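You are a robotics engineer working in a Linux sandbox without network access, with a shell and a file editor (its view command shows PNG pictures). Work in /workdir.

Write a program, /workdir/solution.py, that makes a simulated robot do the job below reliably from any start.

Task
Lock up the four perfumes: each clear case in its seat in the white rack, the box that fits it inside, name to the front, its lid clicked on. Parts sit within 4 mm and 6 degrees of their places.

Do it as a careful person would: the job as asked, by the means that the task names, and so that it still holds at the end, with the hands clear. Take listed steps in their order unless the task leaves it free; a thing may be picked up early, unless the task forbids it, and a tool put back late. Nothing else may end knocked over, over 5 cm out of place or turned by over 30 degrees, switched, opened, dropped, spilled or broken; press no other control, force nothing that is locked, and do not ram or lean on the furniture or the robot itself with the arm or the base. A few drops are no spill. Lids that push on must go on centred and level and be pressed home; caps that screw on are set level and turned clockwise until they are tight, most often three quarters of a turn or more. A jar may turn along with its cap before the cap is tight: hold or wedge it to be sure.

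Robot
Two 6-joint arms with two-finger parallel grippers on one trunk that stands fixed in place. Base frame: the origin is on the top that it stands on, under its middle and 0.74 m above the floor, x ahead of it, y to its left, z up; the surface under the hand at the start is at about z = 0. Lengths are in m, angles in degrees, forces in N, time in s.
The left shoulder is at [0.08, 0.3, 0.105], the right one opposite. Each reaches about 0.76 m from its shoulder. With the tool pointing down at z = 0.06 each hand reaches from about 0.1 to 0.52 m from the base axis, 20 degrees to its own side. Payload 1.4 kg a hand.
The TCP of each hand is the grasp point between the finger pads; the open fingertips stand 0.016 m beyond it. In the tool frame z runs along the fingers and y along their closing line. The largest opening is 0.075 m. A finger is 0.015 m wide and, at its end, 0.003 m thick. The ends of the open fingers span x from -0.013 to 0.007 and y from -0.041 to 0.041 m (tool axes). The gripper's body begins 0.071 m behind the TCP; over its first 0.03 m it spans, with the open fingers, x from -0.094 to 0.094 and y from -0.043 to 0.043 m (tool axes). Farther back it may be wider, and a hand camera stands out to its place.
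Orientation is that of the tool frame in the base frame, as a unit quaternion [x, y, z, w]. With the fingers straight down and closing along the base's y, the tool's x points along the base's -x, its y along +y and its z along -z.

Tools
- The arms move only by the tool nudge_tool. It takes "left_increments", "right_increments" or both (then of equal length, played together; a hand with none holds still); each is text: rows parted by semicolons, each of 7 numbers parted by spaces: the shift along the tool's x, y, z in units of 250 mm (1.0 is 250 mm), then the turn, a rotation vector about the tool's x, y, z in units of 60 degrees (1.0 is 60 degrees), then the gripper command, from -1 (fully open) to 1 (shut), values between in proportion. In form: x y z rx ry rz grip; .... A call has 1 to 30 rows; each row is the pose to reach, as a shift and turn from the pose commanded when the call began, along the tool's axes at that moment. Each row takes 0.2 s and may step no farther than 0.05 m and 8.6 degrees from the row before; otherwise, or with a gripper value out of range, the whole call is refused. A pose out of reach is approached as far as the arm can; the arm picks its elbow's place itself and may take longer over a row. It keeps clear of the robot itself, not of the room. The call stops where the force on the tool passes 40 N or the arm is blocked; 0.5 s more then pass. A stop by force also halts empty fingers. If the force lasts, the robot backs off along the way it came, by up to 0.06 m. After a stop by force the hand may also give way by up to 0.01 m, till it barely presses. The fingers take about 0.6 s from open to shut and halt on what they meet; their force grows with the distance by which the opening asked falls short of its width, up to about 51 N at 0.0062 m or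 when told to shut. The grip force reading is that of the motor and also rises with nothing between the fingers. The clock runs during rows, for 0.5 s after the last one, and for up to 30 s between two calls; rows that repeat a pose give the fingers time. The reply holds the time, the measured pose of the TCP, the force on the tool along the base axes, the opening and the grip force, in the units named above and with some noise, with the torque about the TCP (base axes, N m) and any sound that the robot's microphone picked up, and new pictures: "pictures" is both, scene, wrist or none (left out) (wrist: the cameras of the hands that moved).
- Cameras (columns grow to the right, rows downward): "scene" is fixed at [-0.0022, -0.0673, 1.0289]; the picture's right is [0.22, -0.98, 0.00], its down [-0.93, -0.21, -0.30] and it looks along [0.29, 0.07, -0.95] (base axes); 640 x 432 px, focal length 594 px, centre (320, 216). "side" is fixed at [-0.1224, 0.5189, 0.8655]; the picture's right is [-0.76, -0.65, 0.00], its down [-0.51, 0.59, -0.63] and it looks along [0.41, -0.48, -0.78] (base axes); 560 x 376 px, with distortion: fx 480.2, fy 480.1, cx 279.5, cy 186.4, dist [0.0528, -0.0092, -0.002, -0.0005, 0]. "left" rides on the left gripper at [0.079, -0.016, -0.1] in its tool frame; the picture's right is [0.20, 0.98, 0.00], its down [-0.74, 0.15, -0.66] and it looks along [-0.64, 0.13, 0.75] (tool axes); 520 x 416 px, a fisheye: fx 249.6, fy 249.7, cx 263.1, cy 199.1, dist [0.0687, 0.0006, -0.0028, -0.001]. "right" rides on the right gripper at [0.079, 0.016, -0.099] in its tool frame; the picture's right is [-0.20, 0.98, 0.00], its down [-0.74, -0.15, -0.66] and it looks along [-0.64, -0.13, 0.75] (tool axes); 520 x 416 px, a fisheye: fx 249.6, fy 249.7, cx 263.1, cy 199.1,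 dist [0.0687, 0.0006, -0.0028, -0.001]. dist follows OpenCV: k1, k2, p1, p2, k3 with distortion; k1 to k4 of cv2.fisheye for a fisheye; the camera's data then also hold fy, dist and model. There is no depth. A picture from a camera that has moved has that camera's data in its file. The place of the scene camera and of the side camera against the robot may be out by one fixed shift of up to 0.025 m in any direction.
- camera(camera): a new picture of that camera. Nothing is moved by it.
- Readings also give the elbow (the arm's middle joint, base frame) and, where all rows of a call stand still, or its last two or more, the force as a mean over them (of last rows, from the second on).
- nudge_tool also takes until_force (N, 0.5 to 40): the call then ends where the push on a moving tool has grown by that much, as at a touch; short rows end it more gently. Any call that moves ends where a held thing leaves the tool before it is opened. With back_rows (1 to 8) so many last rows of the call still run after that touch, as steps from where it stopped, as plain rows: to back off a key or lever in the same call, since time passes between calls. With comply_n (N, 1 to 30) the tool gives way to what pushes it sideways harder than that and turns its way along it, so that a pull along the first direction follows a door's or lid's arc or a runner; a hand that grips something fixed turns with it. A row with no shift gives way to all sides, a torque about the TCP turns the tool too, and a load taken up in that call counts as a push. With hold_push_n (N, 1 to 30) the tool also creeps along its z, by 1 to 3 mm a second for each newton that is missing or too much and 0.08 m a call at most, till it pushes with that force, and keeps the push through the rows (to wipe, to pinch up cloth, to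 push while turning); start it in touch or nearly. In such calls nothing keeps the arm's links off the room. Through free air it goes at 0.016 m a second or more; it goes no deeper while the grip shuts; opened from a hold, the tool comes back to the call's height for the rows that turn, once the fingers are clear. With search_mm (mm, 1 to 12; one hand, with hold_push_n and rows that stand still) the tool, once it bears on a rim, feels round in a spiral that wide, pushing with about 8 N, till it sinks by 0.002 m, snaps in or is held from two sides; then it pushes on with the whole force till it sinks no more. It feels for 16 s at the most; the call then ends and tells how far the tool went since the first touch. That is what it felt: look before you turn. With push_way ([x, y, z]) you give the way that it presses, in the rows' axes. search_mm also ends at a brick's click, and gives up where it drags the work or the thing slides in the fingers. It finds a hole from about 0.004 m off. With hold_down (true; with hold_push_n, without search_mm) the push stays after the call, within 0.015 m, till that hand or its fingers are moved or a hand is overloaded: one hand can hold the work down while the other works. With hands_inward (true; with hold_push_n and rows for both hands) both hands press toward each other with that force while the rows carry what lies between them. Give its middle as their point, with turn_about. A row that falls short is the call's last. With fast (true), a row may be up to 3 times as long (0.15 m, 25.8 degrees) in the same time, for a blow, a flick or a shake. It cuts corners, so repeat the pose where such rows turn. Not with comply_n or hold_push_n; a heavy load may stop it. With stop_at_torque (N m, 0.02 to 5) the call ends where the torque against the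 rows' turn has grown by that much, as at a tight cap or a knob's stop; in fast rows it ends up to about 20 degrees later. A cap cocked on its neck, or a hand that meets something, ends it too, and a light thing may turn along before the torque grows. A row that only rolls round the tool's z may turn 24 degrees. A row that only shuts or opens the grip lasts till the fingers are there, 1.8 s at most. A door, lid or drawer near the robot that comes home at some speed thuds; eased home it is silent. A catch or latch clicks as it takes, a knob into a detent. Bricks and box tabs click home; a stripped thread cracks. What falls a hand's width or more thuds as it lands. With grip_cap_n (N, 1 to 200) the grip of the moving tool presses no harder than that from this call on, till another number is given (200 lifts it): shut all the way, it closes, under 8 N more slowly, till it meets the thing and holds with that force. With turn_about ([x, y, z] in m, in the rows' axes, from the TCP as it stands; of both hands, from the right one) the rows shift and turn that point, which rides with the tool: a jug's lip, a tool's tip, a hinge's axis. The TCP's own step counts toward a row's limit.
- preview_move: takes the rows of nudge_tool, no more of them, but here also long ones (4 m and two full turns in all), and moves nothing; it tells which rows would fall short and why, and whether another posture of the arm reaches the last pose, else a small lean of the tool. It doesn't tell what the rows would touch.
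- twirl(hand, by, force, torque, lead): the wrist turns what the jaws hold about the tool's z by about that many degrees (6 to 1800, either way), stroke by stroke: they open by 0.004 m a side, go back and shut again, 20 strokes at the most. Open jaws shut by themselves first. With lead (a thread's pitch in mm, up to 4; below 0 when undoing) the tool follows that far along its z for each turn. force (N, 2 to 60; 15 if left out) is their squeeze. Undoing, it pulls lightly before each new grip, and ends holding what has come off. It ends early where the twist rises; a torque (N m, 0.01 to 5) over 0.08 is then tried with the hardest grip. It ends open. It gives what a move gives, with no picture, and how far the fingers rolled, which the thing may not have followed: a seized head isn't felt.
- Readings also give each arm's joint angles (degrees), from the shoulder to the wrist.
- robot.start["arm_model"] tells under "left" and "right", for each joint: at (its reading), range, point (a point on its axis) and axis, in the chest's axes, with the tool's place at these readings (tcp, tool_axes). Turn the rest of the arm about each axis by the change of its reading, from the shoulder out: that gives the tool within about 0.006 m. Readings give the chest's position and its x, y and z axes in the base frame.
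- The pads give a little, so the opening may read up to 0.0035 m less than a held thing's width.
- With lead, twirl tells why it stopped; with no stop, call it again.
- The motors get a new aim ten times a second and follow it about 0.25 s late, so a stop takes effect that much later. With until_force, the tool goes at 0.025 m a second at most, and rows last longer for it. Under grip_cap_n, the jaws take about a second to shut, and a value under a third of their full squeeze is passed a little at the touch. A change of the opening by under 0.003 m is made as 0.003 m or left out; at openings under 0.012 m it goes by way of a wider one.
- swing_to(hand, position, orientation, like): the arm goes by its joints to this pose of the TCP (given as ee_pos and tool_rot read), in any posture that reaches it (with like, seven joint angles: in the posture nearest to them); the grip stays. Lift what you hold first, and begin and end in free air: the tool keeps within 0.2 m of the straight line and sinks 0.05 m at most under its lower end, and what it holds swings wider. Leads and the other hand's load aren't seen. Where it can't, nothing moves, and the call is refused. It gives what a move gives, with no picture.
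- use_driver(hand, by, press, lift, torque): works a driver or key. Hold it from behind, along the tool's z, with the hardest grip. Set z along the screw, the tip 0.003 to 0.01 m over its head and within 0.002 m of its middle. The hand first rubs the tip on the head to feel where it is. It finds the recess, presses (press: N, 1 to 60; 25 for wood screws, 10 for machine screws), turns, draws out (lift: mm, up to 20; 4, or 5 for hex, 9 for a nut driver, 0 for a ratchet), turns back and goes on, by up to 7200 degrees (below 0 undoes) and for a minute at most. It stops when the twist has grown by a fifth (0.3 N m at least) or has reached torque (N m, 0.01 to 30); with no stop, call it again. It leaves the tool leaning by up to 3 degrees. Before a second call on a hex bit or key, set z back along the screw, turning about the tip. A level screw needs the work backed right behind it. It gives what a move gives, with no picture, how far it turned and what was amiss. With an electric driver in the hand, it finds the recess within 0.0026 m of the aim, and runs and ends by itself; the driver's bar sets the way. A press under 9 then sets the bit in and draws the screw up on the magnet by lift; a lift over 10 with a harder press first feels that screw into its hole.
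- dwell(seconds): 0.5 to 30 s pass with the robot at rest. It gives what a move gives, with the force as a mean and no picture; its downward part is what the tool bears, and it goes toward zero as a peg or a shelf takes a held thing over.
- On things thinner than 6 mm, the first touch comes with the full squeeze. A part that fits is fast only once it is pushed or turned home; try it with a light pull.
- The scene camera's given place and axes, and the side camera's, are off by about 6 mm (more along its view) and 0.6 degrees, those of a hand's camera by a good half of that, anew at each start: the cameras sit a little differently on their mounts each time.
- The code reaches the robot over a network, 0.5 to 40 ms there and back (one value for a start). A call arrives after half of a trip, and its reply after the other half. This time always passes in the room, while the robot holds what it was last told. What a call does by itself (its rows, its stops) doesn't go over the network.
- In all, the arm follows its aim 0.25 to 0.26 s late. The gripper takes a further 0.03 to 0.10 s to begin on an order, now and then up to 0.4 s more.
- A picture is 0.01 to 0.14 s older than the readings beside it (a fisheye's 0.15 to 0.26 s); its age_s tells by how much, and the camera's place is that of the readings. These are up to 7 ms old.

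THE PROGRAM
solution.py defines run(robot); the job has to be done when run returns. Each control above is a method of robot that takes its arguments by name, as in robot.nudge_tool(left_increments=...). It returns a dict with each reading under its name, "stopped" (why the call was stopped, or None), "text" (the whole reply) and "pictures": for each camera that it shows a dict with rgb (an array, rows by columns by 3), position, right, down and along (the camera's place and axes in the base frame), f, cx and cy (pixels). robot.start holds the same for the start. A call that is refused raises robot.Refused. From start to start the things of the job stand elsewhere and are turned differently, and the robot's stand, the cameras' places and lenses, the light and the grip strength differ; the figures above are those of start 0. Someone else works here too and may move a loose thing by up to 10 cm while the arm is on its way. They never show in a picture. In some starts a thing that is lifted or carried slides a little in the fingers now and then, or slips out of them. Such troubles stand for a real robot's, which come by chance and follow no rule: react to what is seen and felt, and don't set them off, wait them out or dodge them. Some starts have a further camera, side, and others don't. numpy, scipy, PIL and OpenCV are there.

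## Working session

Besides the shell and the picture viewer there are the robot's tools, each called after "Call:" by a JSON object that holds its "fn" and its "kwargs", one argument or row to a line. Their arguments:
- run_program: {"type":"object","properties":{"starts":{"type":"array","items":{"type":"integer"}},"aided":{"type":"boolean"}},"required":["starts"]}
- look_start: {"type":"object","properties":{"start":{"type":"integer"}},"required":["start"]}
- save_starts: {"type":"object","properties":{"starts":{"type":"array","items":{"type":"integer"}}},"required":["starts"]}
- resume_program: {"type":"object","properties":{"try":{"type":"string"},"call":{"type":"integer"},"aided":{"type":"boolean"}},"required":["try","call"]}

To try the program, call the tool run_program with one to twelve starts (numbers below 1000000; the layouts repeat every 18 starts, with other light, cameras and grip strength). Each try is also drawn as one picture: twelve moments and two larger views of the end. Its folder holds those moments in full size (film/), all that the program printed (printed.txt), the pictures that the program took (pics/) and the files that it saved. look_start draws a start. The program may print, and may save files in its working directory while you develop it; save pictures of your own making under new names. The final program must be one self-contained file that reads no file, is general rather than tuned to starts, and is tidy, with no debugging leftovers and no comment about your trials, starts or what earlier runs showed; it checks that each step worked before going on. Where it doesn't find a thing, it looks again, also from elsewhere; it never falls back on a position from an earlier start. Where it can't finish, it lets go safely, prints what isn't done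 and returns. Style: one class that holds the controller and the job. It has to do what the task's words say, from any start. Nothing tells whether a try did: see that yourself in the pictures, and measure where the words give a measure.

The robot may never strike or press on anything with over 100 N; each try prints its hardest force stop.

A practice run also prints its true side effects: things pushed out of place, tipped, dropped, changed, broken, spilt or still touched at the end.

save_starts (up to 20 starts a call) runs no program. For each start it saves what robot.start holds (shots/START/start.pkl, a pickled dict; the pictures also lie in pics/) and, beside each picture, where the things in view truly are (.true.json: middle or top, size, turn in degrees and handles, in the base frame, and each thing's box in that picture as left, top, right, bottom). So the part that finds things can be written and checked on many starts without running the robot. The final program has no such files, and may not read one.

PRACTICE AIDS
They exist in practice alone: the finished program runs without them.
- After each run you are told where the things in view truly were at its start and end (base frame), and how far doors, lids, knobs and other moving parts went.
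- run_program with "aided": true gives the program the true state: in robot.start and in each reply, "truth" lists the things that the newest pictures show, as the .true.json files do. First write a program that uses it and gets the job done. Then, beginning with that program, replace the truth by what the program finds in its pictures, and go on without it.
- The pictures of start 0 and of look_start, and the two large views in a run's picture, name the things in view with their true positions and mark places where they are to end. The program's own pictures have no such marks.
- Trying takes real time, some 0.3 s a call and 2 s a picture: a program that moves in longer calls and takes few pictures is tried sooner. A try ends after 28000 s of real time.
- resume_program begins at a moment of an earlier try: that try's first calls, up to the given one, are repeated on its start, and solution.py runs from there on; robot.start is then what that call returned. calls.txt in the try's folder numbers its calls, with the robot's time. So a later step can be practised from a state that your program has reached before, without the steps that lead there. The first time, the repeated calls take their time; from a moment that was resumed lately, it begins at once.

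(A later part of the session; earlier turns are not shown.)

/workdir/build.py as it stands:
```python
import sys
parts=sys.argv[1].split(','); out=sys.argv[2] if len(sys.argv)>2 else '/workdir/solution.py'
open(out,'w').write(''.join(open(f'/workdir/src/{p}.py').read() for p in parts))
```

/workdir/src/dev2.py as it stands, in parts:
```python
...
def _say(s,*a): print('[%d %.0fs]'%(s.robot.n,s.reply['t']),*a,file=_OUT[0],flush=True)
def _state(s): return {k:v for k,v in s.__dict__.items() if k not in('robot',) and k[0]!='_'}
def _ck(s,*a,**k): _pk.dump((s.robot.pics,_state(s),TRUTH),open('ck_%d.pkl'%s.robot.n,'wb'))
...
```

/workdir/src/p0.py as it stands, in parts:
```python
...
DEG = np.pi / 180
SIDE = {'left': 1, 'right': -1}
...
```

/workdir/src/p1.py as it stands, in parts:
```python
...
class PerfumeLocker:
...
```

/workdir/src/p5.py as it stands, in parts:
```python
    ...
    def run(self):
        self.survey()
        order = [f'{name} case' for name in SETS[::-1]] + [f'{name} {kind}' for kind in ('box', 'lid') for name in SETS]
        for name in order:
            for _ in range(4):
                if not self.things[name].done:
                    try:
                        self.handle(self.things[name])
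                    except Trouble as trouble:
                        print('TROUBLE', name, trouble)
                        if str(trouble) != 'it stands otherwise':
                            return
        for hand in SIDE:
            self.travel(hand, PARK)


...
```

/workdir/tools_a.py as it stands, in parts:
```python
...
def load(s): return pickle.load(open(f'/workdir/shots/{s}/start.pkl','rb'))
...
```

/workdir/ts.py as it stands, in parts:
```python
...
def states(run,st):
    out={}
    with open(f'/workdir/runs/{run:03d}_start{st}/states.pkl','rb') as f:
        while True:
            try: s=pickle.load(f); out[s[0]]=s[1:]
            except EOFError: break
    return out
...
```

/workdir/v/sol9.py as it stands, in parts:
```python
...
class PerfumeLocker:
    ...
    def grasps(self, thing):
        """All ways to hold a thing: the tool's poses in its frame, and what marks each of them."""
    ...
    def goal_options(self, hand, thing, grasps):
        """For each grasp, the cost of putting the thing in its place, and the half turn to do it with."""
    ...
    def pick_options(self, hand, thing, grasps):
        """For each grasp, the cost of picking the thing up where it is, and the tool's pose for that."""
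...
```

Call:
{"fn": "run_program", "kwargs": {
  "starts": [2,15],
  "aided": true
}}

```text
start 2: the program ran to its end; ended at 488 s after 215 calls; force stops 0; side effects: none; picture: runs/010_start2/film.png
truly, at the start (base frame, m): perfume rack middle [0.412, -0.052, 0.011], turned -89.0 degrees; tall security case middle [0.339, 0.332, 0.054], turned -86.0 degrees; perfume box middle [0.489, -0.3, 0.059], turned 157.0 degrees; slim security case middle [0.429, 0.212, 0.046], turned 107.0 degrees; perfume box middle [0.283, -0.367, 0.051], turned -62.0 degrees; broad security case middle [0.478, 0.301, 0.038], turned -98.0 degrees; perfume box middle [0.361, -0.295, 0.043], turned 75.0 degrees; squat security case middle [0.354, 0.2, 0.03], turned -95.0 degrees; perfume box middle [0.363, -0.434, 0.035], turned -124.0 degrees; tall case lid middle [0.229, -0.102, 0.015], turned -95.0 degrees; slim case lid middle [0.271, 0.066, 0.015], turned -123.0 degrees; broad case lid middle [0.303, -0.197, 0.015], turned -122.0 degrees; squat case lid middle [0.246, 0.177, 0.015], turned 62.0 degrees; buff tester bottle middle [0.43, 0.44, 0.037], turned -99.0 degrees; bottle pump middle [0.33, 0.453, 0.052], turned -90.0 degrees; pump holder middle [0.33, 0.485, 0.028], turned -90.0 degrees
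truly, at the end (base frame, m): perfume rack middle [0.412, -0.052, 0.011], turned -89.0 degrees; tall security case middle [0.411, 0.09, 0.062], turned -91.0 degrees; perfume box middle [0.412, 0.092, 0.071], turned 89.0 degrees; slim security case middle [0.411, 0.014, 0.054], turned 91.0 degrees; perfume box middle [0.295, -0.369, 0.051], turned -57.0 degrees; broad security case middle [0.412, -0.076, 0.046], turned 91.0 degrees; perfume box middle [0.361, -0.295, 0.043], turned 75.0 degrees; squat security case middle [0.414, -0.178, 0.038], turned -89.0 degrees; perfume box middle [0.363, -0.434, 0.035], turned -124.0 degrees; tall case lid middle [0.229, -0.102, 0.015], turned -95.0 degrees; slim case lid middle [0.271, 0.066, 0.015], turned -123.0 degrees; broad case lid middle [0.303, -0.197, 0.015], turned -122.0 degrees; squat case lid middle [0.246, 0.177, 0.015], turned 62.0 degrees; bottle pump middle [0.33, 0.453, 0.052], turned -90.0 degrees; pump holder middle [0.33, 0.485, 0.028], turned -90.0 degrees; buff tester bottle middle [0.43, 0.44, 0.037], turned -99.0 degrees
TROUBLE tall case it stands otherwise
TROUBLE slim box stopped in row 5 (right hand): the held thing left the tool; the commanded pose is now the measured one
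calls 215 pics 57 sim 488 real 321 cpu 27

start 15: the program ran to its end; ended at 627 s after 281 calls; force stops 0; side effects: none; picture: runs/010_start15/film.png
truly, at the start (base frame, m): perfume rack middle [0.401, 0.054, 0.011], turned -100.0 degrees; tall security case middle [0.348, 0.396, 0.054], turned -82.0 degrees; perfume box middle [0.435, -0.234, 0.059], turned -114.0 degrees; slim security case middle [0.436, 0.286, 0.046], turned -150.0 degrees; perfume box middle [0.259, -0.326, 0.051], turned 137.0 degrees; broad security case middle [0.449, 0.382, 0.038], turned 117.0 degrees; perfume box middle [0.3, -0.184, 0.043], turned -91.0 degrees; squat security case middle [0.335, 0.3, 0.03], turned -95.0 degrees; perfume box middle [0.556, -0.315, 0.035], turned 15.0 degrees; tall case lid middle [0.286, 0.013, 0.015], turned 178.0 degrees; slim case lid middle [0.273, 0.108, 0.015], turned -88.0 degrees; broad case lid middle [0.202, -0.054, 0.015], turned -71.0 degrees; squat case lid middle [0.216, 0.204, 0.015], turned -103.0 degrees; buff tester bottle middle [0.43, 0.54, 0.037], turned -99.0 degrees; bottle pump middle [0.33, 0.553, 0.052], turned -90.0 degrees; swab pot middle [0.495, 0.58, 0.039], turned 90.0 degrees
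truly, at the end (base frame, m): perfume rack middle [0.401, 0.054, 0.011], turned -100.0 degrees; tall security case middle [0.424, 0.196, 0.062], turned -100.0 degrees; perfume box middle [0.175, 0.088, 0.059], turned -20.0 degrees; slim security case middle [0.411, 0.118, 0.054], turned 80.0 degrees; perfume box middle [0.411, 0.118, 0.063], turned -100.0 degrees; broad security case middle [0.397, 0.032, 0.046], turned 80.0 degrees; perfume box middle [0.397, 0.032, 0.055], turned 80.0 degrees; squat security case middle [0.38, -0.07, 0.038], turned 80.0 degrees; perfume box middle [0.38, -0.07, 0.047], turned -100.0 degrees; tall case lid middle [0.114, -0.119, 0.015], turned 151.0 degrees; slim case lid middle [0.273, 0.108, 0.015], turned -88.0 degrees; broad case lid middle [0.202, -0.054, 0.015], turned -71.0 degrees; squat case lid middle [0.216, 0.204, 0.015], turned -103.0 degrees; bottle pump middle [0.33, 0.553, 0.052], turned -90.0 degrees; pump holder middle [0.33, 0.585, 0.028], turned -90.0 degrees; bottle pump middle [0.33, 0.617, 0.052], turned -90.0 degrees
TROUBLE tall case it stands otherwise
TROUBLE tall box it stands otherwise
TROUBLE tall box it stands otherwise
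TROUBLE broad box it stands otherwise
TROUBLE tall lid out of reach
calls 281 pics 77 sim 627 real 405 cpu 34
```

```bash
cd /workdir && cut -c1-190 runs/010_start2/dbg.txt
```

```text
[30 73s] PLAN squat case right c1.1 w43 t40 half1 at [341.5 195.8] 
[33 93s]  pic 13 r rack:100/42 *sqc:83/200 d[ 1.6 -1.7 -0.1  0.  -0.8  0.4]
[35 99s]  grip 42.5 f28.7 centre 0.0
[37 100s]  pic 14 r rack:100/25 *sqc:88/122 d[ 1.3  0.1  0.6  0.6 -0.8  0.1]
[39 106s]  pic 15 r rack:89/175 *sqc:89/122 d[ 1.6 -0.  -1.4 -0.2 -1.7  0.2] EST[-3.9  3.7 35.7] TRUE[-3.4  2.9 36. ] y0 t5/0
[44 120s]  settle [-3.4  3.4] -> [-0.6  0.  -0.4 -0.3  0.1] n 4 h 9.9
[45 120s]  pic 16 r rack:81/175 *sqc:82/129 d[ 0.  -0.   0.1  0.1 -0.  -0.1] EST[ 0.3  2.  23.2] TRUE[ 2.5  0.8 24. ] y0 t2/0
[47 126s]  settle [-0.3 -1. ] -> [ 0.3 -0.2  0.2 -0.6 -0.4] n 2 h 9.8
[48 126s]  pic 17 r rack:82/178 *sqc:84/131 d[ 0. -0. -0. -0.  0. -0.] EST[-0.6  1.8 23.2] TRUE[ 1.5 -0.2 25. ] y-1 t2/0
[53 141s]  settle [ 0.7 -0.6] -> [ 0.   0.   0.3 -0.5 -0.5] n 5 h 10.6
[54 144s]  moved F [-4.1  0.  -0.8] rel [-0.2  0.7  9.9  0.8 -0.5 -0.5]
[55 144s]  pic 18 r rack:69/161 *sqc:94/71 d[ 0.  -0.  -0.1 -0.1  0.1  0.1] EST[-0.6 -0.3 10.3] TRUE[ 2.5 -2.2 12. ] y-1 t0/0
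[56 146s]  moved F [-0.4 -0.4  0. ] rel [ 0.7 -0.9 -0.4 -0.4 -0.2  0.1]
[59 150s]  pic 19 r rack:83/218 *sqc:89/132 d[-1.1 -1.3 -0.5 -0.3  0.2 -0.5] EST[ 0.5  1.  -0.5] TRUE[ 1.5 -0.2  0. ] y0 t0/0
[59 150s] PLAN broad case left c1.3 w43 t25 half0 at [467.1 296.9] 
[63 162s]  pic 20 l *brc:86/173 d[-1.4  6.6 -4.6  0.9 -0.3  0. ]
[65 168s]  grip 42.5 f27.7 centre 0.0
[67 169s]  pic 21 l *brc:93/116 d[ 1.   3.3 -0.4 -0.3 -0.5 -0.1]
[70 182s]  pic 22 l rack:74/117 *brc:84/126 d[-3.3  0.6 -5.7  0.5  2.  -0.1] EST[-1.4  3.  28.4] TRUE[-2.5  2.6 29. ] y0 t2/0
[75 196s]  settle [-0.8 -1.2] -> [-0.1  0.4  0.5  0.1 -0.6] n 4 h 9.6
[76 196s]  pic 23 l rack:73/121 *brc:73/129 d[ 0.   0.1 -0.1 -0.   0.  -0.2] EST[ 1.3  0.3 24.3] TRUE[ 0.5 -0.4 25. ] y-1 t1/0
[78 202s]  settle [0.7 0.1] -> [-0.2 -0.   0.2  0.3  0.1] n 2 h 10.1
[79 204s]  moved F [-0.8  0.4 -0.7] rel [ 0.9 -0.1  7.5 -0.2  0.6  0. ]
[80 204s]  pic 24 l rack:70/124 *brc:86/68 d[-0.1 -0.  -0.1  0.   0.1 -0.1] EST[1.1 0.3 7.1] TRUE[ 0.5 -0.4  8. ] y0 t1/0
[81 206s]  moved F [-0.5  0.6  0.6] rel [ 1.3 -0.6 -0.4 -0.1 -0.3 -0.1]
[84 210s]  pic 25 l rack:80/145 *brc:92/128 d[ 0.3  0.  -0.8  0.1 -0.2  0.4] EST[ 0.3  0.2 -0.7] TRUE[ 0.5 -0.4  0. ] y0 t0/0
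[84 210s] PLAN slim case left c0.1 w43 t20 half1 at [417.5 208.1] 
[87 216s]  pic 26 l rack:100/92 *slc:89/176 d[-0.2 -0.1 -0.9  0.  -0.1  0.2]
[89 220s]  grip 42.5 f26.4 centre 2.5
[91 222s]  pic 27 l rack:100/53 *slc:91/120 d[-0.7 -0.8 -0.8  0.5  0.   0.1]
[93 226s]  pic 28 l rack:70/157 *slc:73/126 d[ 0.   0.4  0.2  0.1  0.1 -0. ] EST[ 0.9 -0.  33.3] TRUE[ 0.5  0.1 34. ] y-1 t3/0
[96 234s]  settle [3.2 2. ] -> [-0.2  0.3  0.1  0.1  0.3] n 2 h 9.2
[97 234s]  pic 29 l rack:72/159 *slc:71/121 d[ 0.1 -0.1 -0.1 -0.2 -0.1 -0. ] EST[ 0.3 -0.  22.7] TRUE[-0.5  0.2 23. ] y0 t1/0
[97 234s]  settle [0.2 0.2] -> [ 0.2  0.2 -0.1 -0.1  0.3] n 0 h 8.7
[98 237s]  moved F [-3.2  1.6 -1.2] rel [ 0.3  0.1 10.4  0.1 -0.3  0.3]
[99 237s]  pic 30 l rack:73/160 *slc:68/74 d[ 0.1 -0.1  0.  -0.  -0.  -0.1] EST[ 0.2 -0.1 10.1] TRUE[-0.5  0.2 11. ] y0 t1/0
[100 239s]  moved F [ 0.1 -0.5  0.5] rel [-0.4 -0.1 -0.5  0.1  0.   0.1]
[103 242s]  pic 31 l rack:77/192 *slc:91/101 d[-0.3  0.6 -1.2  0.2  0.2 -0.3] EST[ 0.1 -0.1 -0.5] TRUE[-0.5  0.2 -0. ] y0 t0/0
[103 242s] PLAN tall case left c0.1 w43 t20 half0 at [327.2 329. ] 
[106 249s]  pic 32 l rack:99/117 *tac:80/170 d[ 2.7 -0.5 -1.6 -0.1  0.2  1.1]
[108 254s]  grip 44.4 f28.7 centre 3.3
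[110 257s] PLAN tall case left c0.0 w45 t20 half1 at [329.6 328.4] 
[112 259s]  pic 33 l rack:99/115 *tac:95/169 d[ 2.1  1.   2.  -0.2 -0.4  0.9]
[114 264s]  grip 44.8 f27.1 centre 3.3
[116 266s]  pic 34 l rack:100/92 *tac:95/121 d[ 1.1  0.2  0.3 -0.1 -0.5 -0. ]
[118 269s]  pic 35 l rack:88/208 *tac:85/119 d[-0.1  0.   0.   0.   0.1 -0.1] EST[-3.9 -2.4 33.4] TRUE[-3.5 -1.5 34. ] y-1 t2/0
[122 280s]  settle [1.9 0.5] -> [0.  0.2 0.1 0.3 1.3] n 3 h 11.7
[123 280s]  pic 36 l rack:89/208 *tac:87/116 d[ 0.1  0.1  0.1  0.  -0.1  0.1] EST[ 0.4 -0.4 25.9] TRUE[ 0.5  0.5 26. ] y0 t2/0
[129 298s]  settle [-0.   0.9] -> [-0.6  0.3  0.   0.1  0.7] n 6 h 9.3
[130 298s]  pic 37 l rack:87/209 *tac:92/117 d[ 0.   0.   0.  -0.  -0.   0.1] EST[ 0.8  0.6 23.3] TRUE[ 0.5  1.5 24. ] y0 t2/0
[133 307s]  settle [-0.5 -0.3] -> [ 0.1 -0.5 -0.  -0.   0.7] n 3 h 11.3
[134 310s]  moved F [-2.5  0.5 -2.3] rel [ 0.4 -0.2  6.5  0.7 -0.5  0.8]
[135 310s]  pic 38 l rack:94/236 *tac:91/69 d[ 0.   0.1 -0.1  0.2  0.1  0.2] EST[0.4 0.5 6.6] TRUE[0.5 1.5 7. ] y0 t1/0
[136 312s]  moved F [ 0.6 -0.5  1.4] rel [-0.4 -0.3  0.5  0.1 -0.   0.1]
[139 315s]  pic 39 l rack:93/275 *tac:95/120 d[-0.8  1.6  0.   0.2 -0.3 -0.3] EST[ 0.4 -0.7 -0.1] TRUE[0.5 0.5 0. ] y-1 t0/0
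[139 315s]  orient tall box 3.39
[139 315s] PLAN tall box right c3.2 w34 t15 half0 at [ 472.2 -305.8] spot [150.   0.]
[143 325s]  pic 40 r *tab:85/92 d[-0.6  1.   0.1 -0.1  0.2  1. ]
[143 325s]  orient tall box 3.39
[145 330s]  grip 34.0 f18.0 centre -0.2
[147 332s]  pic 41 r *tab:92/69 d[-1.1  2.7 -0.3  1.2 -0.2  0. ]
[150 343s]  pic 42 r rack:98/55 *tab:98/68 d[ 0.1 -0.1  0.2  0.1  0.2 -0.1]
[153 349s]  orient tall box 0.00
[153 349s] PLAN tall box right c4.5 w36 t20 half0 at [150.   0.] spot [120. 120.]
[156 357s]  pic 43 r rack:91/260 tac:61/86! *tab:94/92 d[ 0.9 -0.9 -0.6 -0.   0.2 -0.7]
[156 357s]  orient tall box 0.65
[158 363s]  grip 35.9 f17.3 centre -1.2
[160 365s]  pic 44 r rack:89/217 tac:81/38 *tab:100/67 d[ 1.1 -0.4 -0.2 -0.3 -1.1  0.3]
[162 371s]  pic 45 r *tab:100/67 d[-0.  -0.1  0.2  0.2 -0.1 -0.1]
[165 378s]  orient tall box 0.00
[165 378s] PLAN tall box right c12.2 w36 t20 half0 at [120. 120.] spot [150.   0.]
[167 380s]  pic 46 r *tab:95/92 d[-1.4 -4.1  0.7  0.1  0.1 -1.1]
[167 380s]  orient tall box 0.65
[169 387s]  grip 35.9 f17.9 centre -1.2
[171 389s]  pic 47 r *tab:100/66 d[-1.9  0.8  0.1  0.4  0.4  0.6]
[173 391s]  pic 48 r *tab:100/68 d[-0.1  0.   0.   0.   0.1 -0.1]
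[176 398s]  orient tall box 0.00
[176 398s] PLAN tall box right c9.7 w34 t50 half0 at [150.   0.] 
[180 408s]  pic 49 r rack:90/266 tac:50/76! *tab:85/76 d[-3.2 -0.7 -0.2  0.1 -0.  -0.3]
[180 408s]  orient tall box 0.00
[182 414s]  grip 33.7 f17.3 centre -0.2
[184 416s]  pic 50 r rack:92/252 tac:59/109! *tab:82/51 d[ 0.4 -1.3  0.2 -0.5 -0.9  0.3]
[186 422s]  pic 51 r *tab:97/44 d[-0.2  0.1 -0.1 -0.2  0.1 -0.2] EST[  1.7  -4.7 118.5] TRUE[  2.  -5. 117.] y0 t1/0
[195 448s]  settle [-1.   4.8] -> [-1.9 -0.8 -0.5  0.6 -0.1] n 8 h 4.5
[196 448s]  pic 52 r *tab:97/47 d[ 0.1  0.1  0.1 -0.1 -0.1 -0.1] EST[  1.8  -0.4 109.6] TRUE[  2.  -1. 109.] y0 t1/0
[199 458s]  settle [-1.8 -0.7] -> [-0.3  0.  -0.7  0.1  0.8] n 3 h 7.6
[200 458s]  pic 53 r *tab:92/53 d[-0.   0.1  0.   0.1  0.1  0.1] EST[  0.8  -1.8 112.6] TRUE[  1.  -2. 112.] y1 t1/0
[200 458s]  settle [-0.3  0.1] -> [-0.3  0.1 -0.6  0.2  0.8] n 0 h 7.7
[201 461s]  moved F [ 0.8  0.4 -0.3] rel [-2.8  3.4 92.   0.9  1.4  0.9]
[202 461s]  pic 54 r tac:91/24 *tab:87/47 d[0.1 0.  0.1 0.1 0.2 0. ] EST[ 1.4  0.2 90.1] TRUE[-0. -1. 89.] y0 t3/3
[203 464s]  moved F [5.4 3.6 3.1] rel [ 1.8 -1.  10.2 -0.1 -0.1 -0.2]
[206 467s]  pic 55 r tac:79/84 rack:65/29! *tab:88/71 d[ 1.7 -4.8  1.7  0.1 -0.2 -1.7] EST[-0.8  1.5  1. ] TRUE[-2.  1.  1.] y0 t0/0
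[206 467s]  orient slim box 0.94
[206 467s] PLAN slim box right c1.3 w34 t40 half0 at [ 265.3 -369.7] 
[210 478s]  pic 56 r *slb:100/90 d[ 0.5 -0.7 -0.1 -0.2 -0.4  0.2]
[210 478s]  orient slim box 0.94
[212 484s]  grip 33.7 f17.1 centre -0.7
[214 486s]  pic 57 r *slb:100/58 d[ 0.9 -0.3  0.8 -0.6 -0.5 -0.3]
```

```bash
cd /workdir && cut -c1-190 runs/010_start15/dbg.txt
```

```text
[30 73s] PLAN squat case left c0.3 w43 t25 half0 at [340.6 297.5] 
[33 92s]  pic 13 l rack:91/23 *sqc:83/200 d[ 1.2  3.4 -0.7  0.1 -0.3  0.4]
[35 98s]  grip 42.6 f28.7 centre 0.0
[37 100s]  pic 14 l *sqc:83/134 d[ 0.9  0.6 -0.3 -0.1 -0.4  0.3]
[40 111s]  pic 15 l rack:85/78 *sqc:82/135 d[-0.2 -0.2  0.2  0.1 -0.  -0.3] EST[-0.5  1.2 34.5] TRUE[-1.9  1.3 35. ] y1 t2/0
[43 118s]  settle [-2.6  0. ] -> [ 0.1  0.1  0.1 -0.4 -0.3] n 2 h 10.6
[44 118s]  pic 16 l rack:72/81 *sqc:82/137 d[-0.1 -0.   0.2 -0.   0.   0. ] EST[ 1.   1.1 24.6] TRUE[ 0.3  0.7 25. ] y0 t1/0
[50 136s]  settle [0.6 0.5] -> [ 0.4  0.5 -0.1 -0.3 -0.1] n 6 h 11.2
[51 139s]  moved F [-7.6  6.9 -4. ] rel [-0.   0.1 10.3 -0.4 -0.1 -0.1]
[52 139s]  pic 17 l rack:79/81 *sqc:93/76 d[ 0.1  0.  -0.1 -0.2  0.1  0.1] EST[ 0.7  0.2 10.4] TRUE[-0.5 -0.5 11. ] y0 t1/0
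[53 141s]  moved F [ 2.1 -2.5  0.8] rel [ 0.8 -0.3 -1.6 -0.4 -0.1  0. ]
[56 144s]  pic 18 l rack:83/92 *sqc:97/123 d[ 0.5  0.9 -0.5 -0.1 -0.7 -0.1] EST[ 0.5  0.1 -0.6] TRUE[-0.5 -0.5  0. ] y0 t0/0
[56 144s] PLAN broad case left c0.8 w43 t15 half1 at [455.9 380.6] 
[59 152s]  pic 19 l rack:98/75 *brc:87/190 d[-0.2  0.7 -0.6 -0.4  0.2  0.1]
[61 157s]  grip 42.6 f26.7 centre 0.4
[63 159s]  pic 20 l rack:89/204 *brc:90/140 d[ 0.9  0.3  0.8  0.3  0.1 -0.4]
[66 168s]  pic 21 l rack:78/124 *brc:76/131 d[-0.   0.2 -0.1  0.2  0.   0. ] EST[-1.6  1.1 35.7] TRUE[-2.3  0.7 36. ] y0 t3/0
[68 173s]  settle [2.3 1.2] -> [-0.1  0.   0.2  0.4  0.2] n 1 h 9.8
[69 173s]  pic 22 l rack:74/120 *brc:73/130 d[ 0.1 -0.   0.1  0.   0.   0. ] EST[ 0.3  0.5 24. ] TRUE[-0.2  0.1 24. ] y0 t2/0
[69 173s]  settle [-0.   0.3] -> [-0.   0.3  0.2  0.4  0.2] n 0 h 10.0
[70 175s]  moved F [-4.5  1.9 -2. ] rel [ 0.3  0.8 10.9  0.6  0.2  0.2]
[71 175s]  pic 23 l rack:68/117 *brc:80/77 d[-0.1 -0.1 -0.1 -0.  -0.1 -0. ] EST[-0.1 -0.3 10.4] TRUE[-1.  -1.1 11. ] y0 t0/0
[72 178s]  moved F [ 2.1 -1.9  1.2] rel [ 0.2  1.4 -1.5  0.3  0.   0. ]
[75 181s]  pic 24 l rack:81/143 *brc:92/123 d[-0.8  0.2 -0.8  0.   0.3  0.3] EST[ 0.2  0.2 -0.5] TRUE[-1.  -1.1  0. ] y0 t0/0
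[75 181s] PLAN slim case left c0.2 w43 t25 half0 at [442.7 283.3] 
[79 191s]  pic 25 l rack:97/44 *slc:93/176 d[ 0.3  0.5 -0.6 -0.  -0.5  0. ]
[81 196s]  grip 42.6 f27.0 centre 0.4
[83 198s]  pic 26 l rack:97/39 *slc:96/122 d[ 1.   0.3  0.4  0.  -0.3 -0.2]
[86 207s]  pic 27 l rack:70/158 *slc:77/122 d[-0.2 -0.2  0.2 -0.2 -0.1 -0.1] EST[-0.2  0.4 33.9] TRUE[-1.4 -0.6 34. ] y1 t3/0
[91 221s]  settle [-1.   3.3] -> [ 0.1  0.1 -0.1 -0.2  0.3] n 4 h 12.8
[92 221s]  pic 28 l rack:80/160 *slc:72/127 d[-0.2 -0.1  0.1 -0.   0.  -0.1] EST[-0.4  1.  26.7] TRUE[-1.6  0.4 27. ] y1 t2/0
[94 227s]  settle [-0.7  0.1] -> [ 0.  -0.3 -0.  -0.1 -0. ] n 2 h 11.5
[95 230s]  moved F [-3.6  1.8 -1.6] rel [ 0.4 -1.4 10.3 -0.6  0.  -0.1]
[96 230s]  pic 29 l rack:68/177 *slc:78/78 d[ 0.1  0.1 -0.   0.2  0.  -0.1] EST[ 0.2 -0.  10.6] TRUE[-1.4 -0.6 11. ] y0 t0/0
[98 234s]  push [ 0  0 -8] rel [-0.8 -1.2 -0.5 -1.4  0.2 -0.2] clicked False
[99 234s]  pic 30 l rack:81/178 *slc:77/74 d[ 0.2  0.1 -0.   0.1 -0.1 -0.1] EST[ 0.8  0.6 -0.2] TRUE[-0.4 -0.5 -0. ] y0 t1/0
[100 235s]  moved F [ 3.8 -1.1  2.4] rel [ 1.   0.7 -0.4 -0.  -0.3 -0.2]
[103 239s]  pic 31 l rack:73/187 *slc:93/122 d[ 0.7  0.6 -0.5 -0.1 -0.3  0.4] EST[ 0.7  0.  -0.6] TRUE[-1.2 -1.6 -0. ] y1 t0/0
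[103 239s] PLAN tall case left c0.1 w45 t20 half0 at [352.8 394.7] 
[107 253s]  pic 32 l *tac:76/169 d[ 0.7  4.2 -3.2 -0.  -0.4  0.7]
[109 258s]  grip 42.6 f29.3 centre 0.6
[111 261s] PLAN tall case left c0.0 w45 t20 half1 at [352.3 397.8] 
[115 270s]  pic 33 l rack:93/121 *tac:94/169 d[-2.7 -0.5  0.4 -0.1 -0.1  0.7]
[117 275s]  grip 44.5 f26.1 centre 0.6
[119 276s]  pic 34 l rack:96/108 *tac:91/118 d[ 0.4 -0.8  0.7 -0.3 -0.1 -0.3]
[121 281s]  pic 35 l rack:86/215 *tac:90/116 d[-0.   0.1  0.   0.1 -0.1 -0.1] EST[-0.8 -1.5 32.4] TRUE[-1.2 -3.  32. ] y0 t2/0
[122 282s]  settle [0.2 0.3] -> [ 0.2  0.3 -0.   0.1 -0. ] n 0 h 9.3
[123 282s]  pic 36 l rack:88/232 *tac:85/115 d[ 0.   0.1  0.1  0.1 -0.   0.1] EST[ 0.4  0.1 23.6] TRUE[ 0.6 -1.7 24. ] y0 t1/0
[124 286s]  settle [-0.4  0.4] -> [ 0.   0.4  0.   0.1 -0.2] n 1 h 9.6
[125 288s]  moved F [ 2.  -1.   0.4] rel [ 0.3  0.2  6.7  0.9 -0.  -0.3]
[126 288s]  pic 37 l rack:87/248 *tac:86/67 d[-0.1 -0.  -0.  -0.1  0.2  0. ] EST[0.  0.7 6.6] TRUE[-0.5 -0.8  7. ] y0 t1/0
[127 290s]  moved F [ 0.5 -0.2  0.9] rel [ 0.8  0.9 -1.   0.2 -0.   0. ]
[130 294s]  pic 38 l rack:93/277 *tac:91/111 d[ 0.1  0.4 -0.2 -0.1  0.2  0.3] EST[-0.5 -0.5 -0.3] TRUE[-1.3 -2.   0. ] y0 t0/0
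[130 294s]  orient tall box 6.56
[130 294s] PLAN tall box right c2.9 w36 t15 half0 at [ 441.3 -236.5] spot [150.  60.]
[134 302s]  pic 39 r *tab:98/92 d[1.8 3.1 0.8 0.6 0.2 0.2]
[134 302s]  orient tall box 7.05
[136 308s]  grip 36.1 f17.9 centre 0.0
[138 310s]  pic 40 r *tab:97/72 d[ 2.7  0.7  0.9 -0.1 -1.7 -0.4]
[141 319s]  pic 41 r rack:81/249 tac:87/109 *tab:100/67 d[-0.1  0.1 -0.   0.3 -0.1  0. ]
[144 326s]  orient tall box 0.00
[144 326s] PLAN tall box right c4.3 w36 t60 half0 at [150.  60.] spot [360. 270.]
[147 333s]  pic 42 r rack:89/182 tac:55/109! *tab:80/60 d[-0.8  1.5  0.6 -0.3  0.1 -0.2]
[147 333s]  orient tall box 0.69
[147 333s]  orient tall box 0.69
[147 333s] PLAN tall box right c12.4 w36 t15 half0 at [151.2  57. ] spot [180.  90.]
[150 339s]  pic 43 r rack:81/281 tac:76/109 *tab:96/92 d[-3.1  0.7 -0.5  0.1  0.6 -1. ]
[150 339s]  orient tall box 1.19
[152 346s]  grip 35.8 f17.6 centre -0.7
[154 347s]  pic 44 r rack:82/272 tac:88/109 *tab:100/66 d[-2.2 -0.   0.2  0.1  0.4  0.9]
[156 350s]  pic 45 r rack:81/271 tac:74/91 *tab:93/63 d[-0.1 -0.  -0.  -0.1  0.1  0.2]
[159 357s]  orient tall box 0.00
[159 357s] PLAN tall box right c5.8 w36 t-25 half0 at [180.  90.] spot [390. 330.]
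[162 365s]  pic 46 r rack:73/88 tac:47/109! *tab:93/92 d[-2.3  5.2 -0.2 -0.2 -0.  -0.2]
[162 365s]  orient tall box 0.70
[162 365s]  orient slim box 0.82
[162 365s] PLAN slim box right c3.4 w34 t45 half0 at [ 264.8 -328.9] spot [330. 210.]
[166 376s]  pic 47 r *slb:93/90 d[-0.9  0.8  0.7 -0.   0.3  0.6]
[166 376s]  orient slim box 0.82
[168 382s]  grip 33.9 f18.0 centre 0.6
[170 384s]  pic 48 r *slb:100/61 d[-1.4  0.9  1.1  0.9  1.  -0.5]
[173 393s]  pic 49 r rack:73/123 slc:80/63 *slb:94/53 d[-0.  -0.1  0.  -0.1 -0.2  0.1]
[176 399s]  orient slim box 0.00
[176 399s] PLAN slim box right c6.6 w34 t50 half0 at [330. 210.] 
[179 403s]  pic 50 r rack:76/149 slc:84/108 *slb:98/68 d[-5.4 -1.1  3.1  0.1  0.4  0.3]
[179 403s]  orient slim box 0.00
[181 409s]  grip 33.9 f17.7 centre 0.5
[183 411s]  pic 51 r rack:74/113 slc:79/64 *slb:100/43 d[-0.8 -3.3  1.2 -1.7  0.6 -0.4]
[185 415s]  pic 52 r *slb:95/42 d[ 0.4 -0.1  0.1 -0.2 -0.2 -0.2] EST[  6.6  -3.4 101.4] TRUE[  7.4  -1.9 101. ] y0 t0/0
[189 425s]  settle [ 1.7 -0.4] -> [ 0.2 -0.4 -0.1  0.1 -0.1] n 3 h 8.8
[190 425s]  pic 53 r *slb:95/43 d[-0.2  0.1 -0.1  0.1  0.   0.1] EST[ 0.7 -0.9 97.7] TRUE[ 1.8  1.3 97. ] y0 t1/0
[190 425s]  settle [ 0.  -0.3] -> [ 0.  -0.3  0.   0.1  0.1] n 0 h 8.7
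[191 428s]  moved F [-0.5 -1.5 -1.4] rel [ 0.5  0.2 81.8 -0.4 -0.6  0.1]
[192 428s]  pic 54 r slc:88/25 *slb:90/43 d[ 0.   0.   0.1 -0.  -0.1 -0.1] EST[ 0.6  2.1 81.8] TRUE[-0.3  2.  81. ] y0 t1/0
[193 431s]  moved F [3.2 3.8 1. ] rel [-0.   0.1  3.4 -0.5 -0.3 -0.2]
[196 435s]  pic 55 r rack:61/54! slc:82/75 *slb:84/58 d[-0.3  0.5  2.3  0.   0.9 -0.5] EST[0.2 0.6 1.1] TRUE[0. 0. 1.] y0 t0/0
[196 435s]  orient broad box 2.79
[196 435s] PLAN broad box right c3.3 w34 t0 half0 at [ 305.3 -187. ] spot [ 330. -270.]
[200 448s]  pic 56 r rack:100/20 *brb:93/80 d[ 0.8  0.8 -0.1  0.  -0.2  0. ]
[200 448s]  orient broad box 2.79
[202 453s]  grip 33.9 f17.6 centre 1.7
[204 455s]  pic 57 r rack:100/20 *brb:87/58 d[-0.2  0.2  0.1  0.8  1.  -0.1]
[206 461s]  pic 58 r rack:94/104 *brb:100/58 d[ 0.2 -0.4 -0.2 -0.3  0.   0.2]
[209 467s]  orient broad box 0.00
[209 467s] PLAN broad box right c1.6 w60 t40 half0 at [ 330. -270.] 
[213 479s]  pic 59 r rack:70/80 brc:81/60 *brb:94/88 d[ 3.9  1.3  0.8  0.1 -0.2  0.4]
[213 479s]  orient broad box 1.56
[213 479s]  orient broad box 1.56
[213 479s] PLAN broad box right c0.4 w34 t35 half0 at [ 327.6 -269.1] 
[217 489s]  pic 60 r rack:78/129 brc:100/13! *brb:92/88 d[ 0.8  0.2  0.5 -0.1 -0.2 -0.5]
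[217 489s]  orient broad box 1.56
[219 495s]  grip 33.9 f17.6 centre 1.5
[221 496s]  pic 61 r rack:77/92 *brb:96/53 d[ 0.9 -0.7  0.5 -0.3 -1.   0.2]
[223 503s]  pic 62 r rack:80/41 brc:92/57 *brb:97/48 d[-0.4  0.2  0.2  0.1  0.7  0.3] EST[ 4.1 -0.7 90.6] TRUE[ 3.9  0.7 90. ] y-1 t1/0
[228 516s]  settle [-2.9  1.9] -> [ 0.5  0.9  0.  -0.4  0.8] n 4 h 11.3
[229 516s]  pic 63 r rack:73/23! brc:89/55 *brb:83/49 d[-0.2  0.1  0.1  0.   0.1 -0.1] EST[ 0.3 -1.9 84.9] TRUE[-0.8 -1.2 83. ] y1 t1/0
[230 520s]  settle [0.3 1.2] -> [ 0.3  0.3 -0.4 -0.1  1.2] n 1 h 11.1
[231 523s]  moved F [-1.9 -1.5 -1.5] rel [-0.3  0.2 65.1  0.2  0.7  1.2]
[232 523s]  pic 64 r brc:93/66 rack:51/27! *brb:91/49 d[-0.1 -0.1  0.  -0.1  0.1 -0.2] EST[-0.3 -0.3 65.2] TRUE[-1.2  0.8 64. ] y1 t1/0
[233 526s]  moved F [1.8 0.9 0.1] rel [-0.6 -0.4 10.3  0.4  0.2  0.1]
[236 529s]  pic 65 r rack:69/68 brc:62/83! *brb:87/74 d[ 0.6 -1.6  2.2 -0.3 -0.2 -0.2] EST[-1.3  0.6  0.6] TRUE[0. 0. 1.] y0 t0/0
[236 529s]  orient squat box 3.78
[236 529s] PLAN squat box right c3.1 w34 t25 half0 at [ 561.9 -317.9] spot [ 270. -180.]
[239 536s]  pic 66 r *sqb:98/86 d[ 0.1 -0.5  1.9 -0.2 -0.2  0.2]
[239 536s]  orient squat box 3.78
[241 542s]  grip 33.9 f17.6 centre 1.1
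[243 544s]  pic 67 r *sqb:94/53 d[ 0.7  0.2  0.6  0.3 -0.5 -0. ]
[245 550s]  pic 68 r rack:81/142 sqc:59/112! *sqb:98/51 d[-0.2 -0.2  0.2  0.   0.4 -0.4]
[248 556s]  orient squat box 0.00
[248 556s] PLAN squat box right c0.2 w34 t20 half0 at [ 270. -180.] 
[252 569s]  pic 69 r rack:73/61 sqc:100/62 *sqb:100/86 d[ 1.1  3.3 -0.5 -0.1 -0.2  0.7]
[252 569s]  orient squat box 0.00
[254 575s]  grip 33.9 f18.3 centre 1.2
[256 577s]  pic 70 r rack:78/56 sqc:93/49 *sqb:98/50 d[-0.8 -0.   0.1 -0.1  0.  -0.1]
[259 587s]  pic 71 r rack:83/43 sqc:68/74 *sqb:93/45 d[-0.2 -0.1 -0.1  0.   0.5  0.2] EST[ 2.  -1.7 74.9] TRUE[ 2.3 -1.6 75. ] y0 t3/0
[262 595s]  settle [ 3.3 -0.8] -> [-0.   0.1  0.   0.3 -0.3] n 2 h 11.0
[263 595s]  pic 72 r rack:79/48 sqc:70/78 *sqb:91/45 d[-0.1 -0.  -0.1  0.   0.   0.1] EST[ 0.5  0.2 68.3] TRUE[ 1.   0.2 68. ] y0 t2/0
[263 595s]  settle [0.2 0.4] -> [ 0.2  0.4  0.   0.4 -0.3] n 0 h 11.3
[264 598s]  moved F [2.2 1.1 1.2] rel [ 0.6 -0.  51.5 -0.6 -0.2 -0.3]
[265 598s]  pic 73 r rack:76/43 sqc:76/69 *sqb:95/46 d[-0.2 -0.  -0.  -0.1  0.1 -0.1] EST[ 0.4  0.2 51.4] TRUE[ 0.8  1.2 52. ] y0 t1/0
[266 601s]  moved F [3.5 1.9 1.7] rel [ 1.4 -1.1 10.2 -0.7 -0.5 -0.1]
[269 604s]  pic 74 r rack:68/87 sqc:54/86! *sqb:86/67 d[ 0.8  1.8  1.1  0.1  0.3 -0.4] EST[0.6 1.4 0.3] TRUE[0. 0. 1.] y0 t0/0
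[269 604s] PLAN tall lid right c4.8 w51 t0 half0 at [292.    9.8] spot [ 120. -120.]
[272 610s]  pic 75 r rack:81/69 *tal:94/74 d[-0.2 -1.2 -0.5 -0.2  0.3 -0.3]
[274 615s]  grip 50.7 f33.6 centre 1.1
[276 616s]  pic 76 r rack:85/75 *tal:79/44 d[ 0.3  0.1  0.2 -1.1  0.2 -0.4]
[278 621s]  pic 77 r rack:77/31 *tal:84/44 d[ 0.1  0.  -0.2 -0.1 -0.  -0.2]
[281 627s] PLAN tall lid left cinf w51 t-50 half0 at [ 120. -120.] 
```

View /workdir/runs/010_start15/film.png

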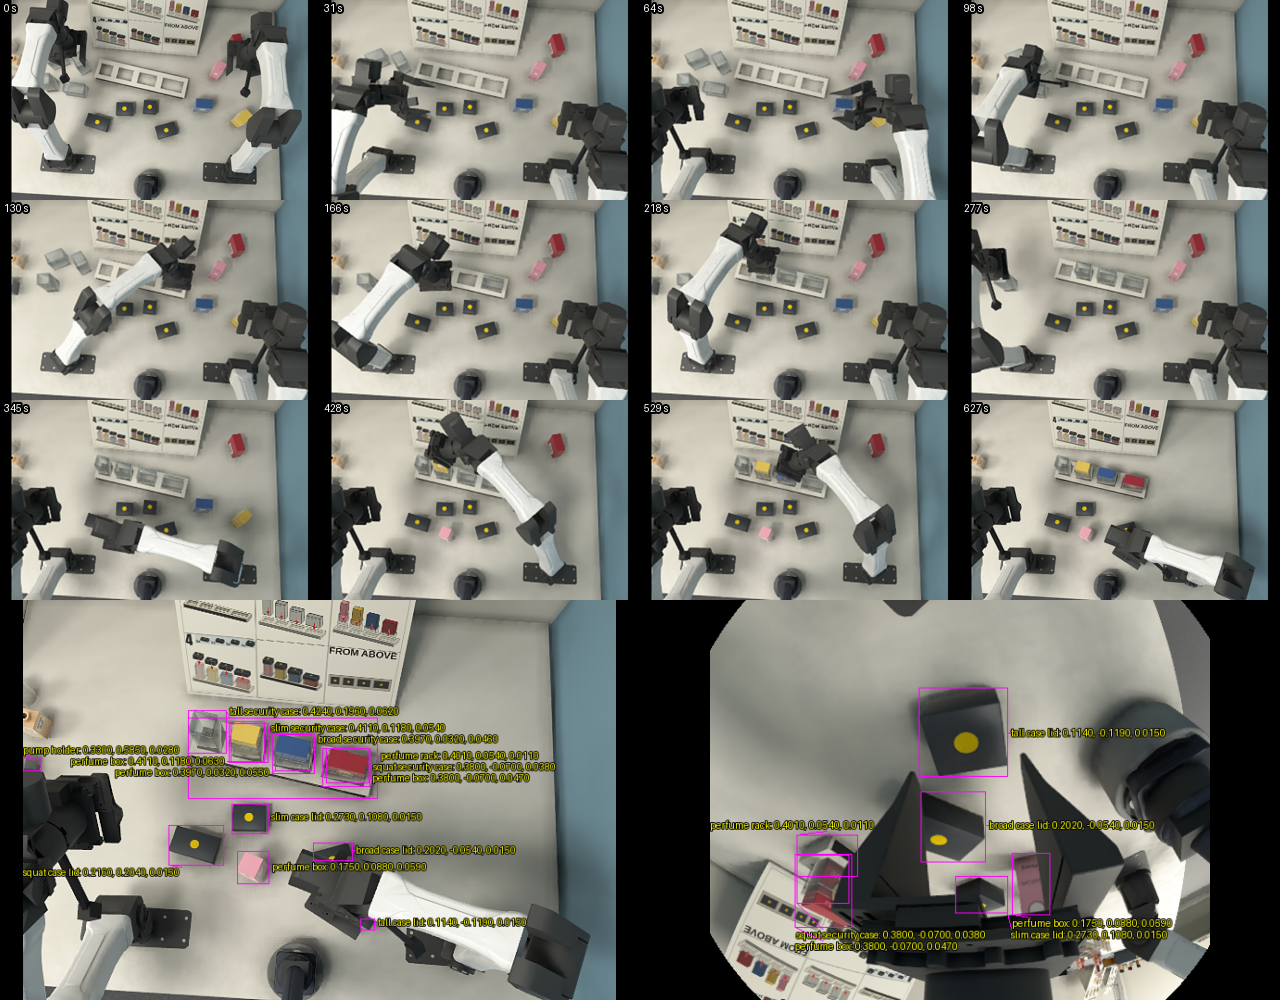

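```bash
cd /workdir
cat > tc.py <<'E'
from tp import *
import pickle
np.set_printoptions(precision=1,suppress=True,linewidth=200)
def ck(run,st,n):
    pics,d,T=pickle.load(open(f'/workdir/runs/{run:03d}_start{st}/ck_{n}.pkl','rb'))
    P=PerfumeLocker(SimpleNamespace(start=d['reply']))
    for k,t in d['things'].items(): t.outline=P.things[k].outline
    P.__dict__.update(d); return P
E
python3 - <<'E'
from tc import *
for n in (269,281):
    P=ck(10,15,n); t=P.things['tall lid']; G=P.grasps(t)
    for h in SIDE:
        c,_=P.pick_options(h,t,G); g,_=P.goal_options(h,t,G)
        print(n,h,'pick',[(int(G[k].width*1000),round(G[k].tilt/DEG),round(c[k],1)) for k in np.argsort(c)[:4]],'goal',[(int(G[k].width*1000),round(G[k].tilt/DEG),round(g[k],1)) for k in np.argsort(g)[:4]])
E
```

```text
269 left pick [(49, 40, np.float64(1.0)), (49, 45, np.float64(1.4)), (49, 50, np.float64(3.2)), (29, -15, np.float64(inf))] goal [(51, 20, np.float64(0.0)), (51, 20, np.float64(0.0)), (51, 15, np.float64(0.0)), (51, 15, np.float64(0.0))]
269 right pick [(49, 10, np.float64(0.6)), (49, 15, np.float64(0.6)), (49, 20, np.float64(0.7)), (49, 25, np.float64(0.7))] goal [(51, -50, np.float64(inf)), (51, -45, np.float64(inf)), (51, -40, np.float64(inf)), (51, -35, np.float64(inf))]
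281 left pick [(51, -50, np.float64(inf)), (51, -45, np.float64(inf)), (51, -40, np.float64(inf)), (51, -35, np.float64(inf))] goal [(51, 20, np.float64(0.0)), (51, 20, np.float64(0.0)), (51, 15, np.float64(0.0)), (51, 15, np.float64(0.0))]
281 right pick [(49, 0, np.float64(0.5)), (49, 5, np.float64(0.5)), (49, 0, np.float64(0.6)), (49, 10, np.float64(0.6))] goal [(51, -50, np.float64(inf)), (51, -45, np.float64(inf)), (51, -40, np.float64(inf)), (51, -35, np.float64(inf))]
```

```bash
cd /workdir && python3 - <<'E'
p=open('src/p5.py').read()
p=p.replace("""        for name in order:
""","""        for name in order:
            if 'tall' in name: continue
""")
open('/tmp/p5x.py','w').write(p)
E
cp /tmp/p5x.py src/p5x.py; echo /workdir/runs/010_start15/ck_269.pkl > resume.txt; python3 build.py rec,p0,p1,p2,p2b,p3,p4,p5x,dev,dev2
```

```text
(no output)
```

Call:
{"fn": "resume_program", "kwargs": {
  "try": "010_start15",
  "call": 269,
  "aided": true
}}

```text
start 15: the program crashed; ended at 604 s after 0 calls; force stops 0; side effects: none; picture: runs/011_start15/film.png
truly, at the start (base frame, m): perfume rack middle [0.401, 0.054, 0.011], turned -100.0 degrees; tall security case middle [0.348, 0.396, 0.054], turned -82.0 degrees; perfume box middle [0.435, -0.234, 0.059], turned -114.0 degrees; slim security case middle [0.436, 0.286, 0.046], turned -150.0 degrees; perfume box middle [0.259, -0.326, 0.051], turned 137.0 degrees; broad security case middle [0.449, 0.382, 0.038], turned 117.0 degrees; perfume box middle [0.3, -0.184, 0.043], turned -91.0 degrees; squat security case middle [0.335, 0.3, 0.03], turned -95.0 degrees; perfume box middle [0.556, -0.315, 0.035], turned 15.0 degrees; tall case lid middle [0.286, 0.013, 0.015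], turned 178.0 degrees; slim case lid middle [0.273, 0.108, 0.015], turned -88.0 degrees; broad case lid middle [0.202, -0.054, 0.015], turned -71.0 degrees; squat case lid middle [0.216, 0.204, 0.015], turned -103.0 degrees; buff tester bottle middle [0.43, 0.54, 0.037], turned -99.0 degrees; bottle pump middle [0.33, 0.553, 0.052], turned -90.0 degrees; swab pot middle [0.495, 0.58, 0.039], turned 90.0 degrees
truly, at the end (base frame, m): perfume rack middle [0.401, 0.054, 0.011], turned -100.0 degrees; tall security case middle [0.424, 0.196, 0.062], turned -100.0 degrees; perfume box middle [0.175, 0.088, 0.059], turned -20.0 degrees; slim security case middle [0.411, 0.118, 0.054], turned 80.0 degrees; perfume box middle [0.411, 0.118, 0.063], turned -100.0 degrees; broad security case middle [0.397, 0.032, 0.046], turned 80.0 degrees; perfume box middle [0.397, 0.032, 0.055], turned 80.0 degrees; squat security case middle [0.38, -0.07, 0.038], turned 80.0 degrees; perfume box middle [0.38, -0.07, 0.047], turned -100.0 degrees; tall case lid middle [0.286, 0.013, 0.015], turned 178.0 degrees; slim case lid middle [0.273, 0.108, 0.015], turned -88.0 degrees; broad case lid middle [0.202, -0.054, 0.015], turned -71.0 degrees; squat case lid middle [0.216, 0.204, 0.015], turned -103.0 degrees; perfume rack leaflet middle [0.616, 0.046, 0.133], turned -92.0 degrees; bottle pump middle [0.33, 0.553, 0.052], turned -90.0 degrees; pump holder middle [0.33, 0.585, 0.028], turned -90.0 degrees
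calls 269 pics 74 sim 604 real 0 cpu 0
Traceback (most recent call last):
  File "solution.py", line 1392, in run
    P.run()
    ~~~~~^^
  File "solution.py", line 1294, in run
    self.handle(self.things[name])
    ~~~~~~~~~~~^^^^^^^^^^^^^^^^^^^
  File "solution.py", line 1330, in w
    if before: before(s,*a,**k)
               ~~~~~~^^^^^^^^^^
  File "solution.py", line 1339, in _ck
    def _ck(s,*a,**k): _pk.dump((s.robot.pics,_state(s),TRUTH),open('ck_%d.pkl'%s.robot.n,'wb'))
                       ~~~~~~~~^^^^^^^^^^^^^^^^^^^^^^^^^^^^^^^^^^^^^^^^^^^^^^^^^^^^^^^^^^^^^^^^^
AttributeError: Can't get local object 'run.<locals>.<lambda>'
```

```bash
cd /workdir; cut -c1-190 runs/011_*/dbg.txt
```

```text
(no output)
```

```bash
cd /workdir && sed -i "s/if k not in('robot',) and/if k not in('robot','survey') and/" src/dev2.py; python3 build.py rec,p0,p1,p2,p2b,p3,p4,p5x,dev,dev2
```

```text
(no output)
```

Call:
{"fn": "resume_program", "kwargs": {
  "try": "010_start15",
  "call": 269,
  "aided": true
}}

```text
start 15: the program ran to its end; ended at 796 s after 100 calls; force stops 0; side effects: sc lid2 is still touched; picture: runs/012_start15/film.png
truly, at the start (base frame, m): perfume rack middle [0.401, 0.054, 0.011], turned -100.0 degrees; tall security case middle [0.348, 0.396, 0.054], turned -82.0 degrees; perfume box middle [0.435, -0.234, 0.059], turned -114.0 degrees; slim security case middle [0.436, 0.286, 0.046], turned -150.0 degrees; perfume box middle [0.259, -0.326, 0.051], turned 137.0 degrees; broad security case middle [0.449, 0.382, 0.038], turned 117.0 degrees; perfume box middle [0.3, -0.184, 0.043], turned -91.0 degrees; squat security case middle [0.335, 0.3, 0.03], turned -95.0 degrees; perfume box middle [0.556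, -0.315, 0.035], turned 15.0 degrees; tall case lid middle [0.286, 0.013, 0.015], turned 178.0 degrees; slim case lid middle [0.273, 0.108, 0.015], turned -88.0 degrees; broad case lid middle [0.202, -0.054, 0.015], turned -71.0 degrees; squat case lid middle [0.216, 0.204, 0.015], turned -103.0 degrees; buff tester bottle middle [0.43, 0.54, 0.037], turned -99.0 degrees; bottle pump middle [0.33, 0.553, 0.052], turned -90.0 degrees; swab pot middle [0.495, 0.58, 0.039], turned 90.0 degrees
truly, at the end (base frame, m): perfume rack middle [0.401, 0.054, 0.011], turned -100.0 degrees; tall security case middle [0.424, 0.196, 0.062], turned -100.0 degrees; perfume box middle [0.175, 0.088, 0.059], turned -20.0 degrees; slim security case middle [0.411, 0.118, 0.054], turned 81.0 degrees; perfume box middle [0.411, 0.118, 0.063], turned -99.0 degrees; broad security case middle [0.398, 0.031, 0.046], turned 80.0 degrees; perfume box middle [0.398, 0.032, 0.055], turned 79.0 degrees; squat security case middle [0.38, -0.07, 0.038], turned 80.0 degrees; perfume box middle [0.38, -0.07, 0.047], turned -100.0 degrees; tall case lid middle [0.286, 0.013, 0.015], turned 178.0 degrees; slim case lid middle [0.411, 0.118, 0.108], turned -99.0 degrees; broad case lid middle [0.398, 0.033, 0.118], turned -101.0 degrees; squat case lid middle [0.216, 0.204, 0.015], turned -103.0 degrees; perfume rack leaflet middle [0.616, 0.046, 0.133], turned -92.0 degrees; bottle pump middle [0.33, 0.553, 0.052], turned -90.0 degrees; pump holder middle [0.33, 0.585, 0.028], turned -90.0 degrees
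TROUBLE broad lid it does not go in
calls 369 pics 103 sim 796 real 234 cpu 9
```

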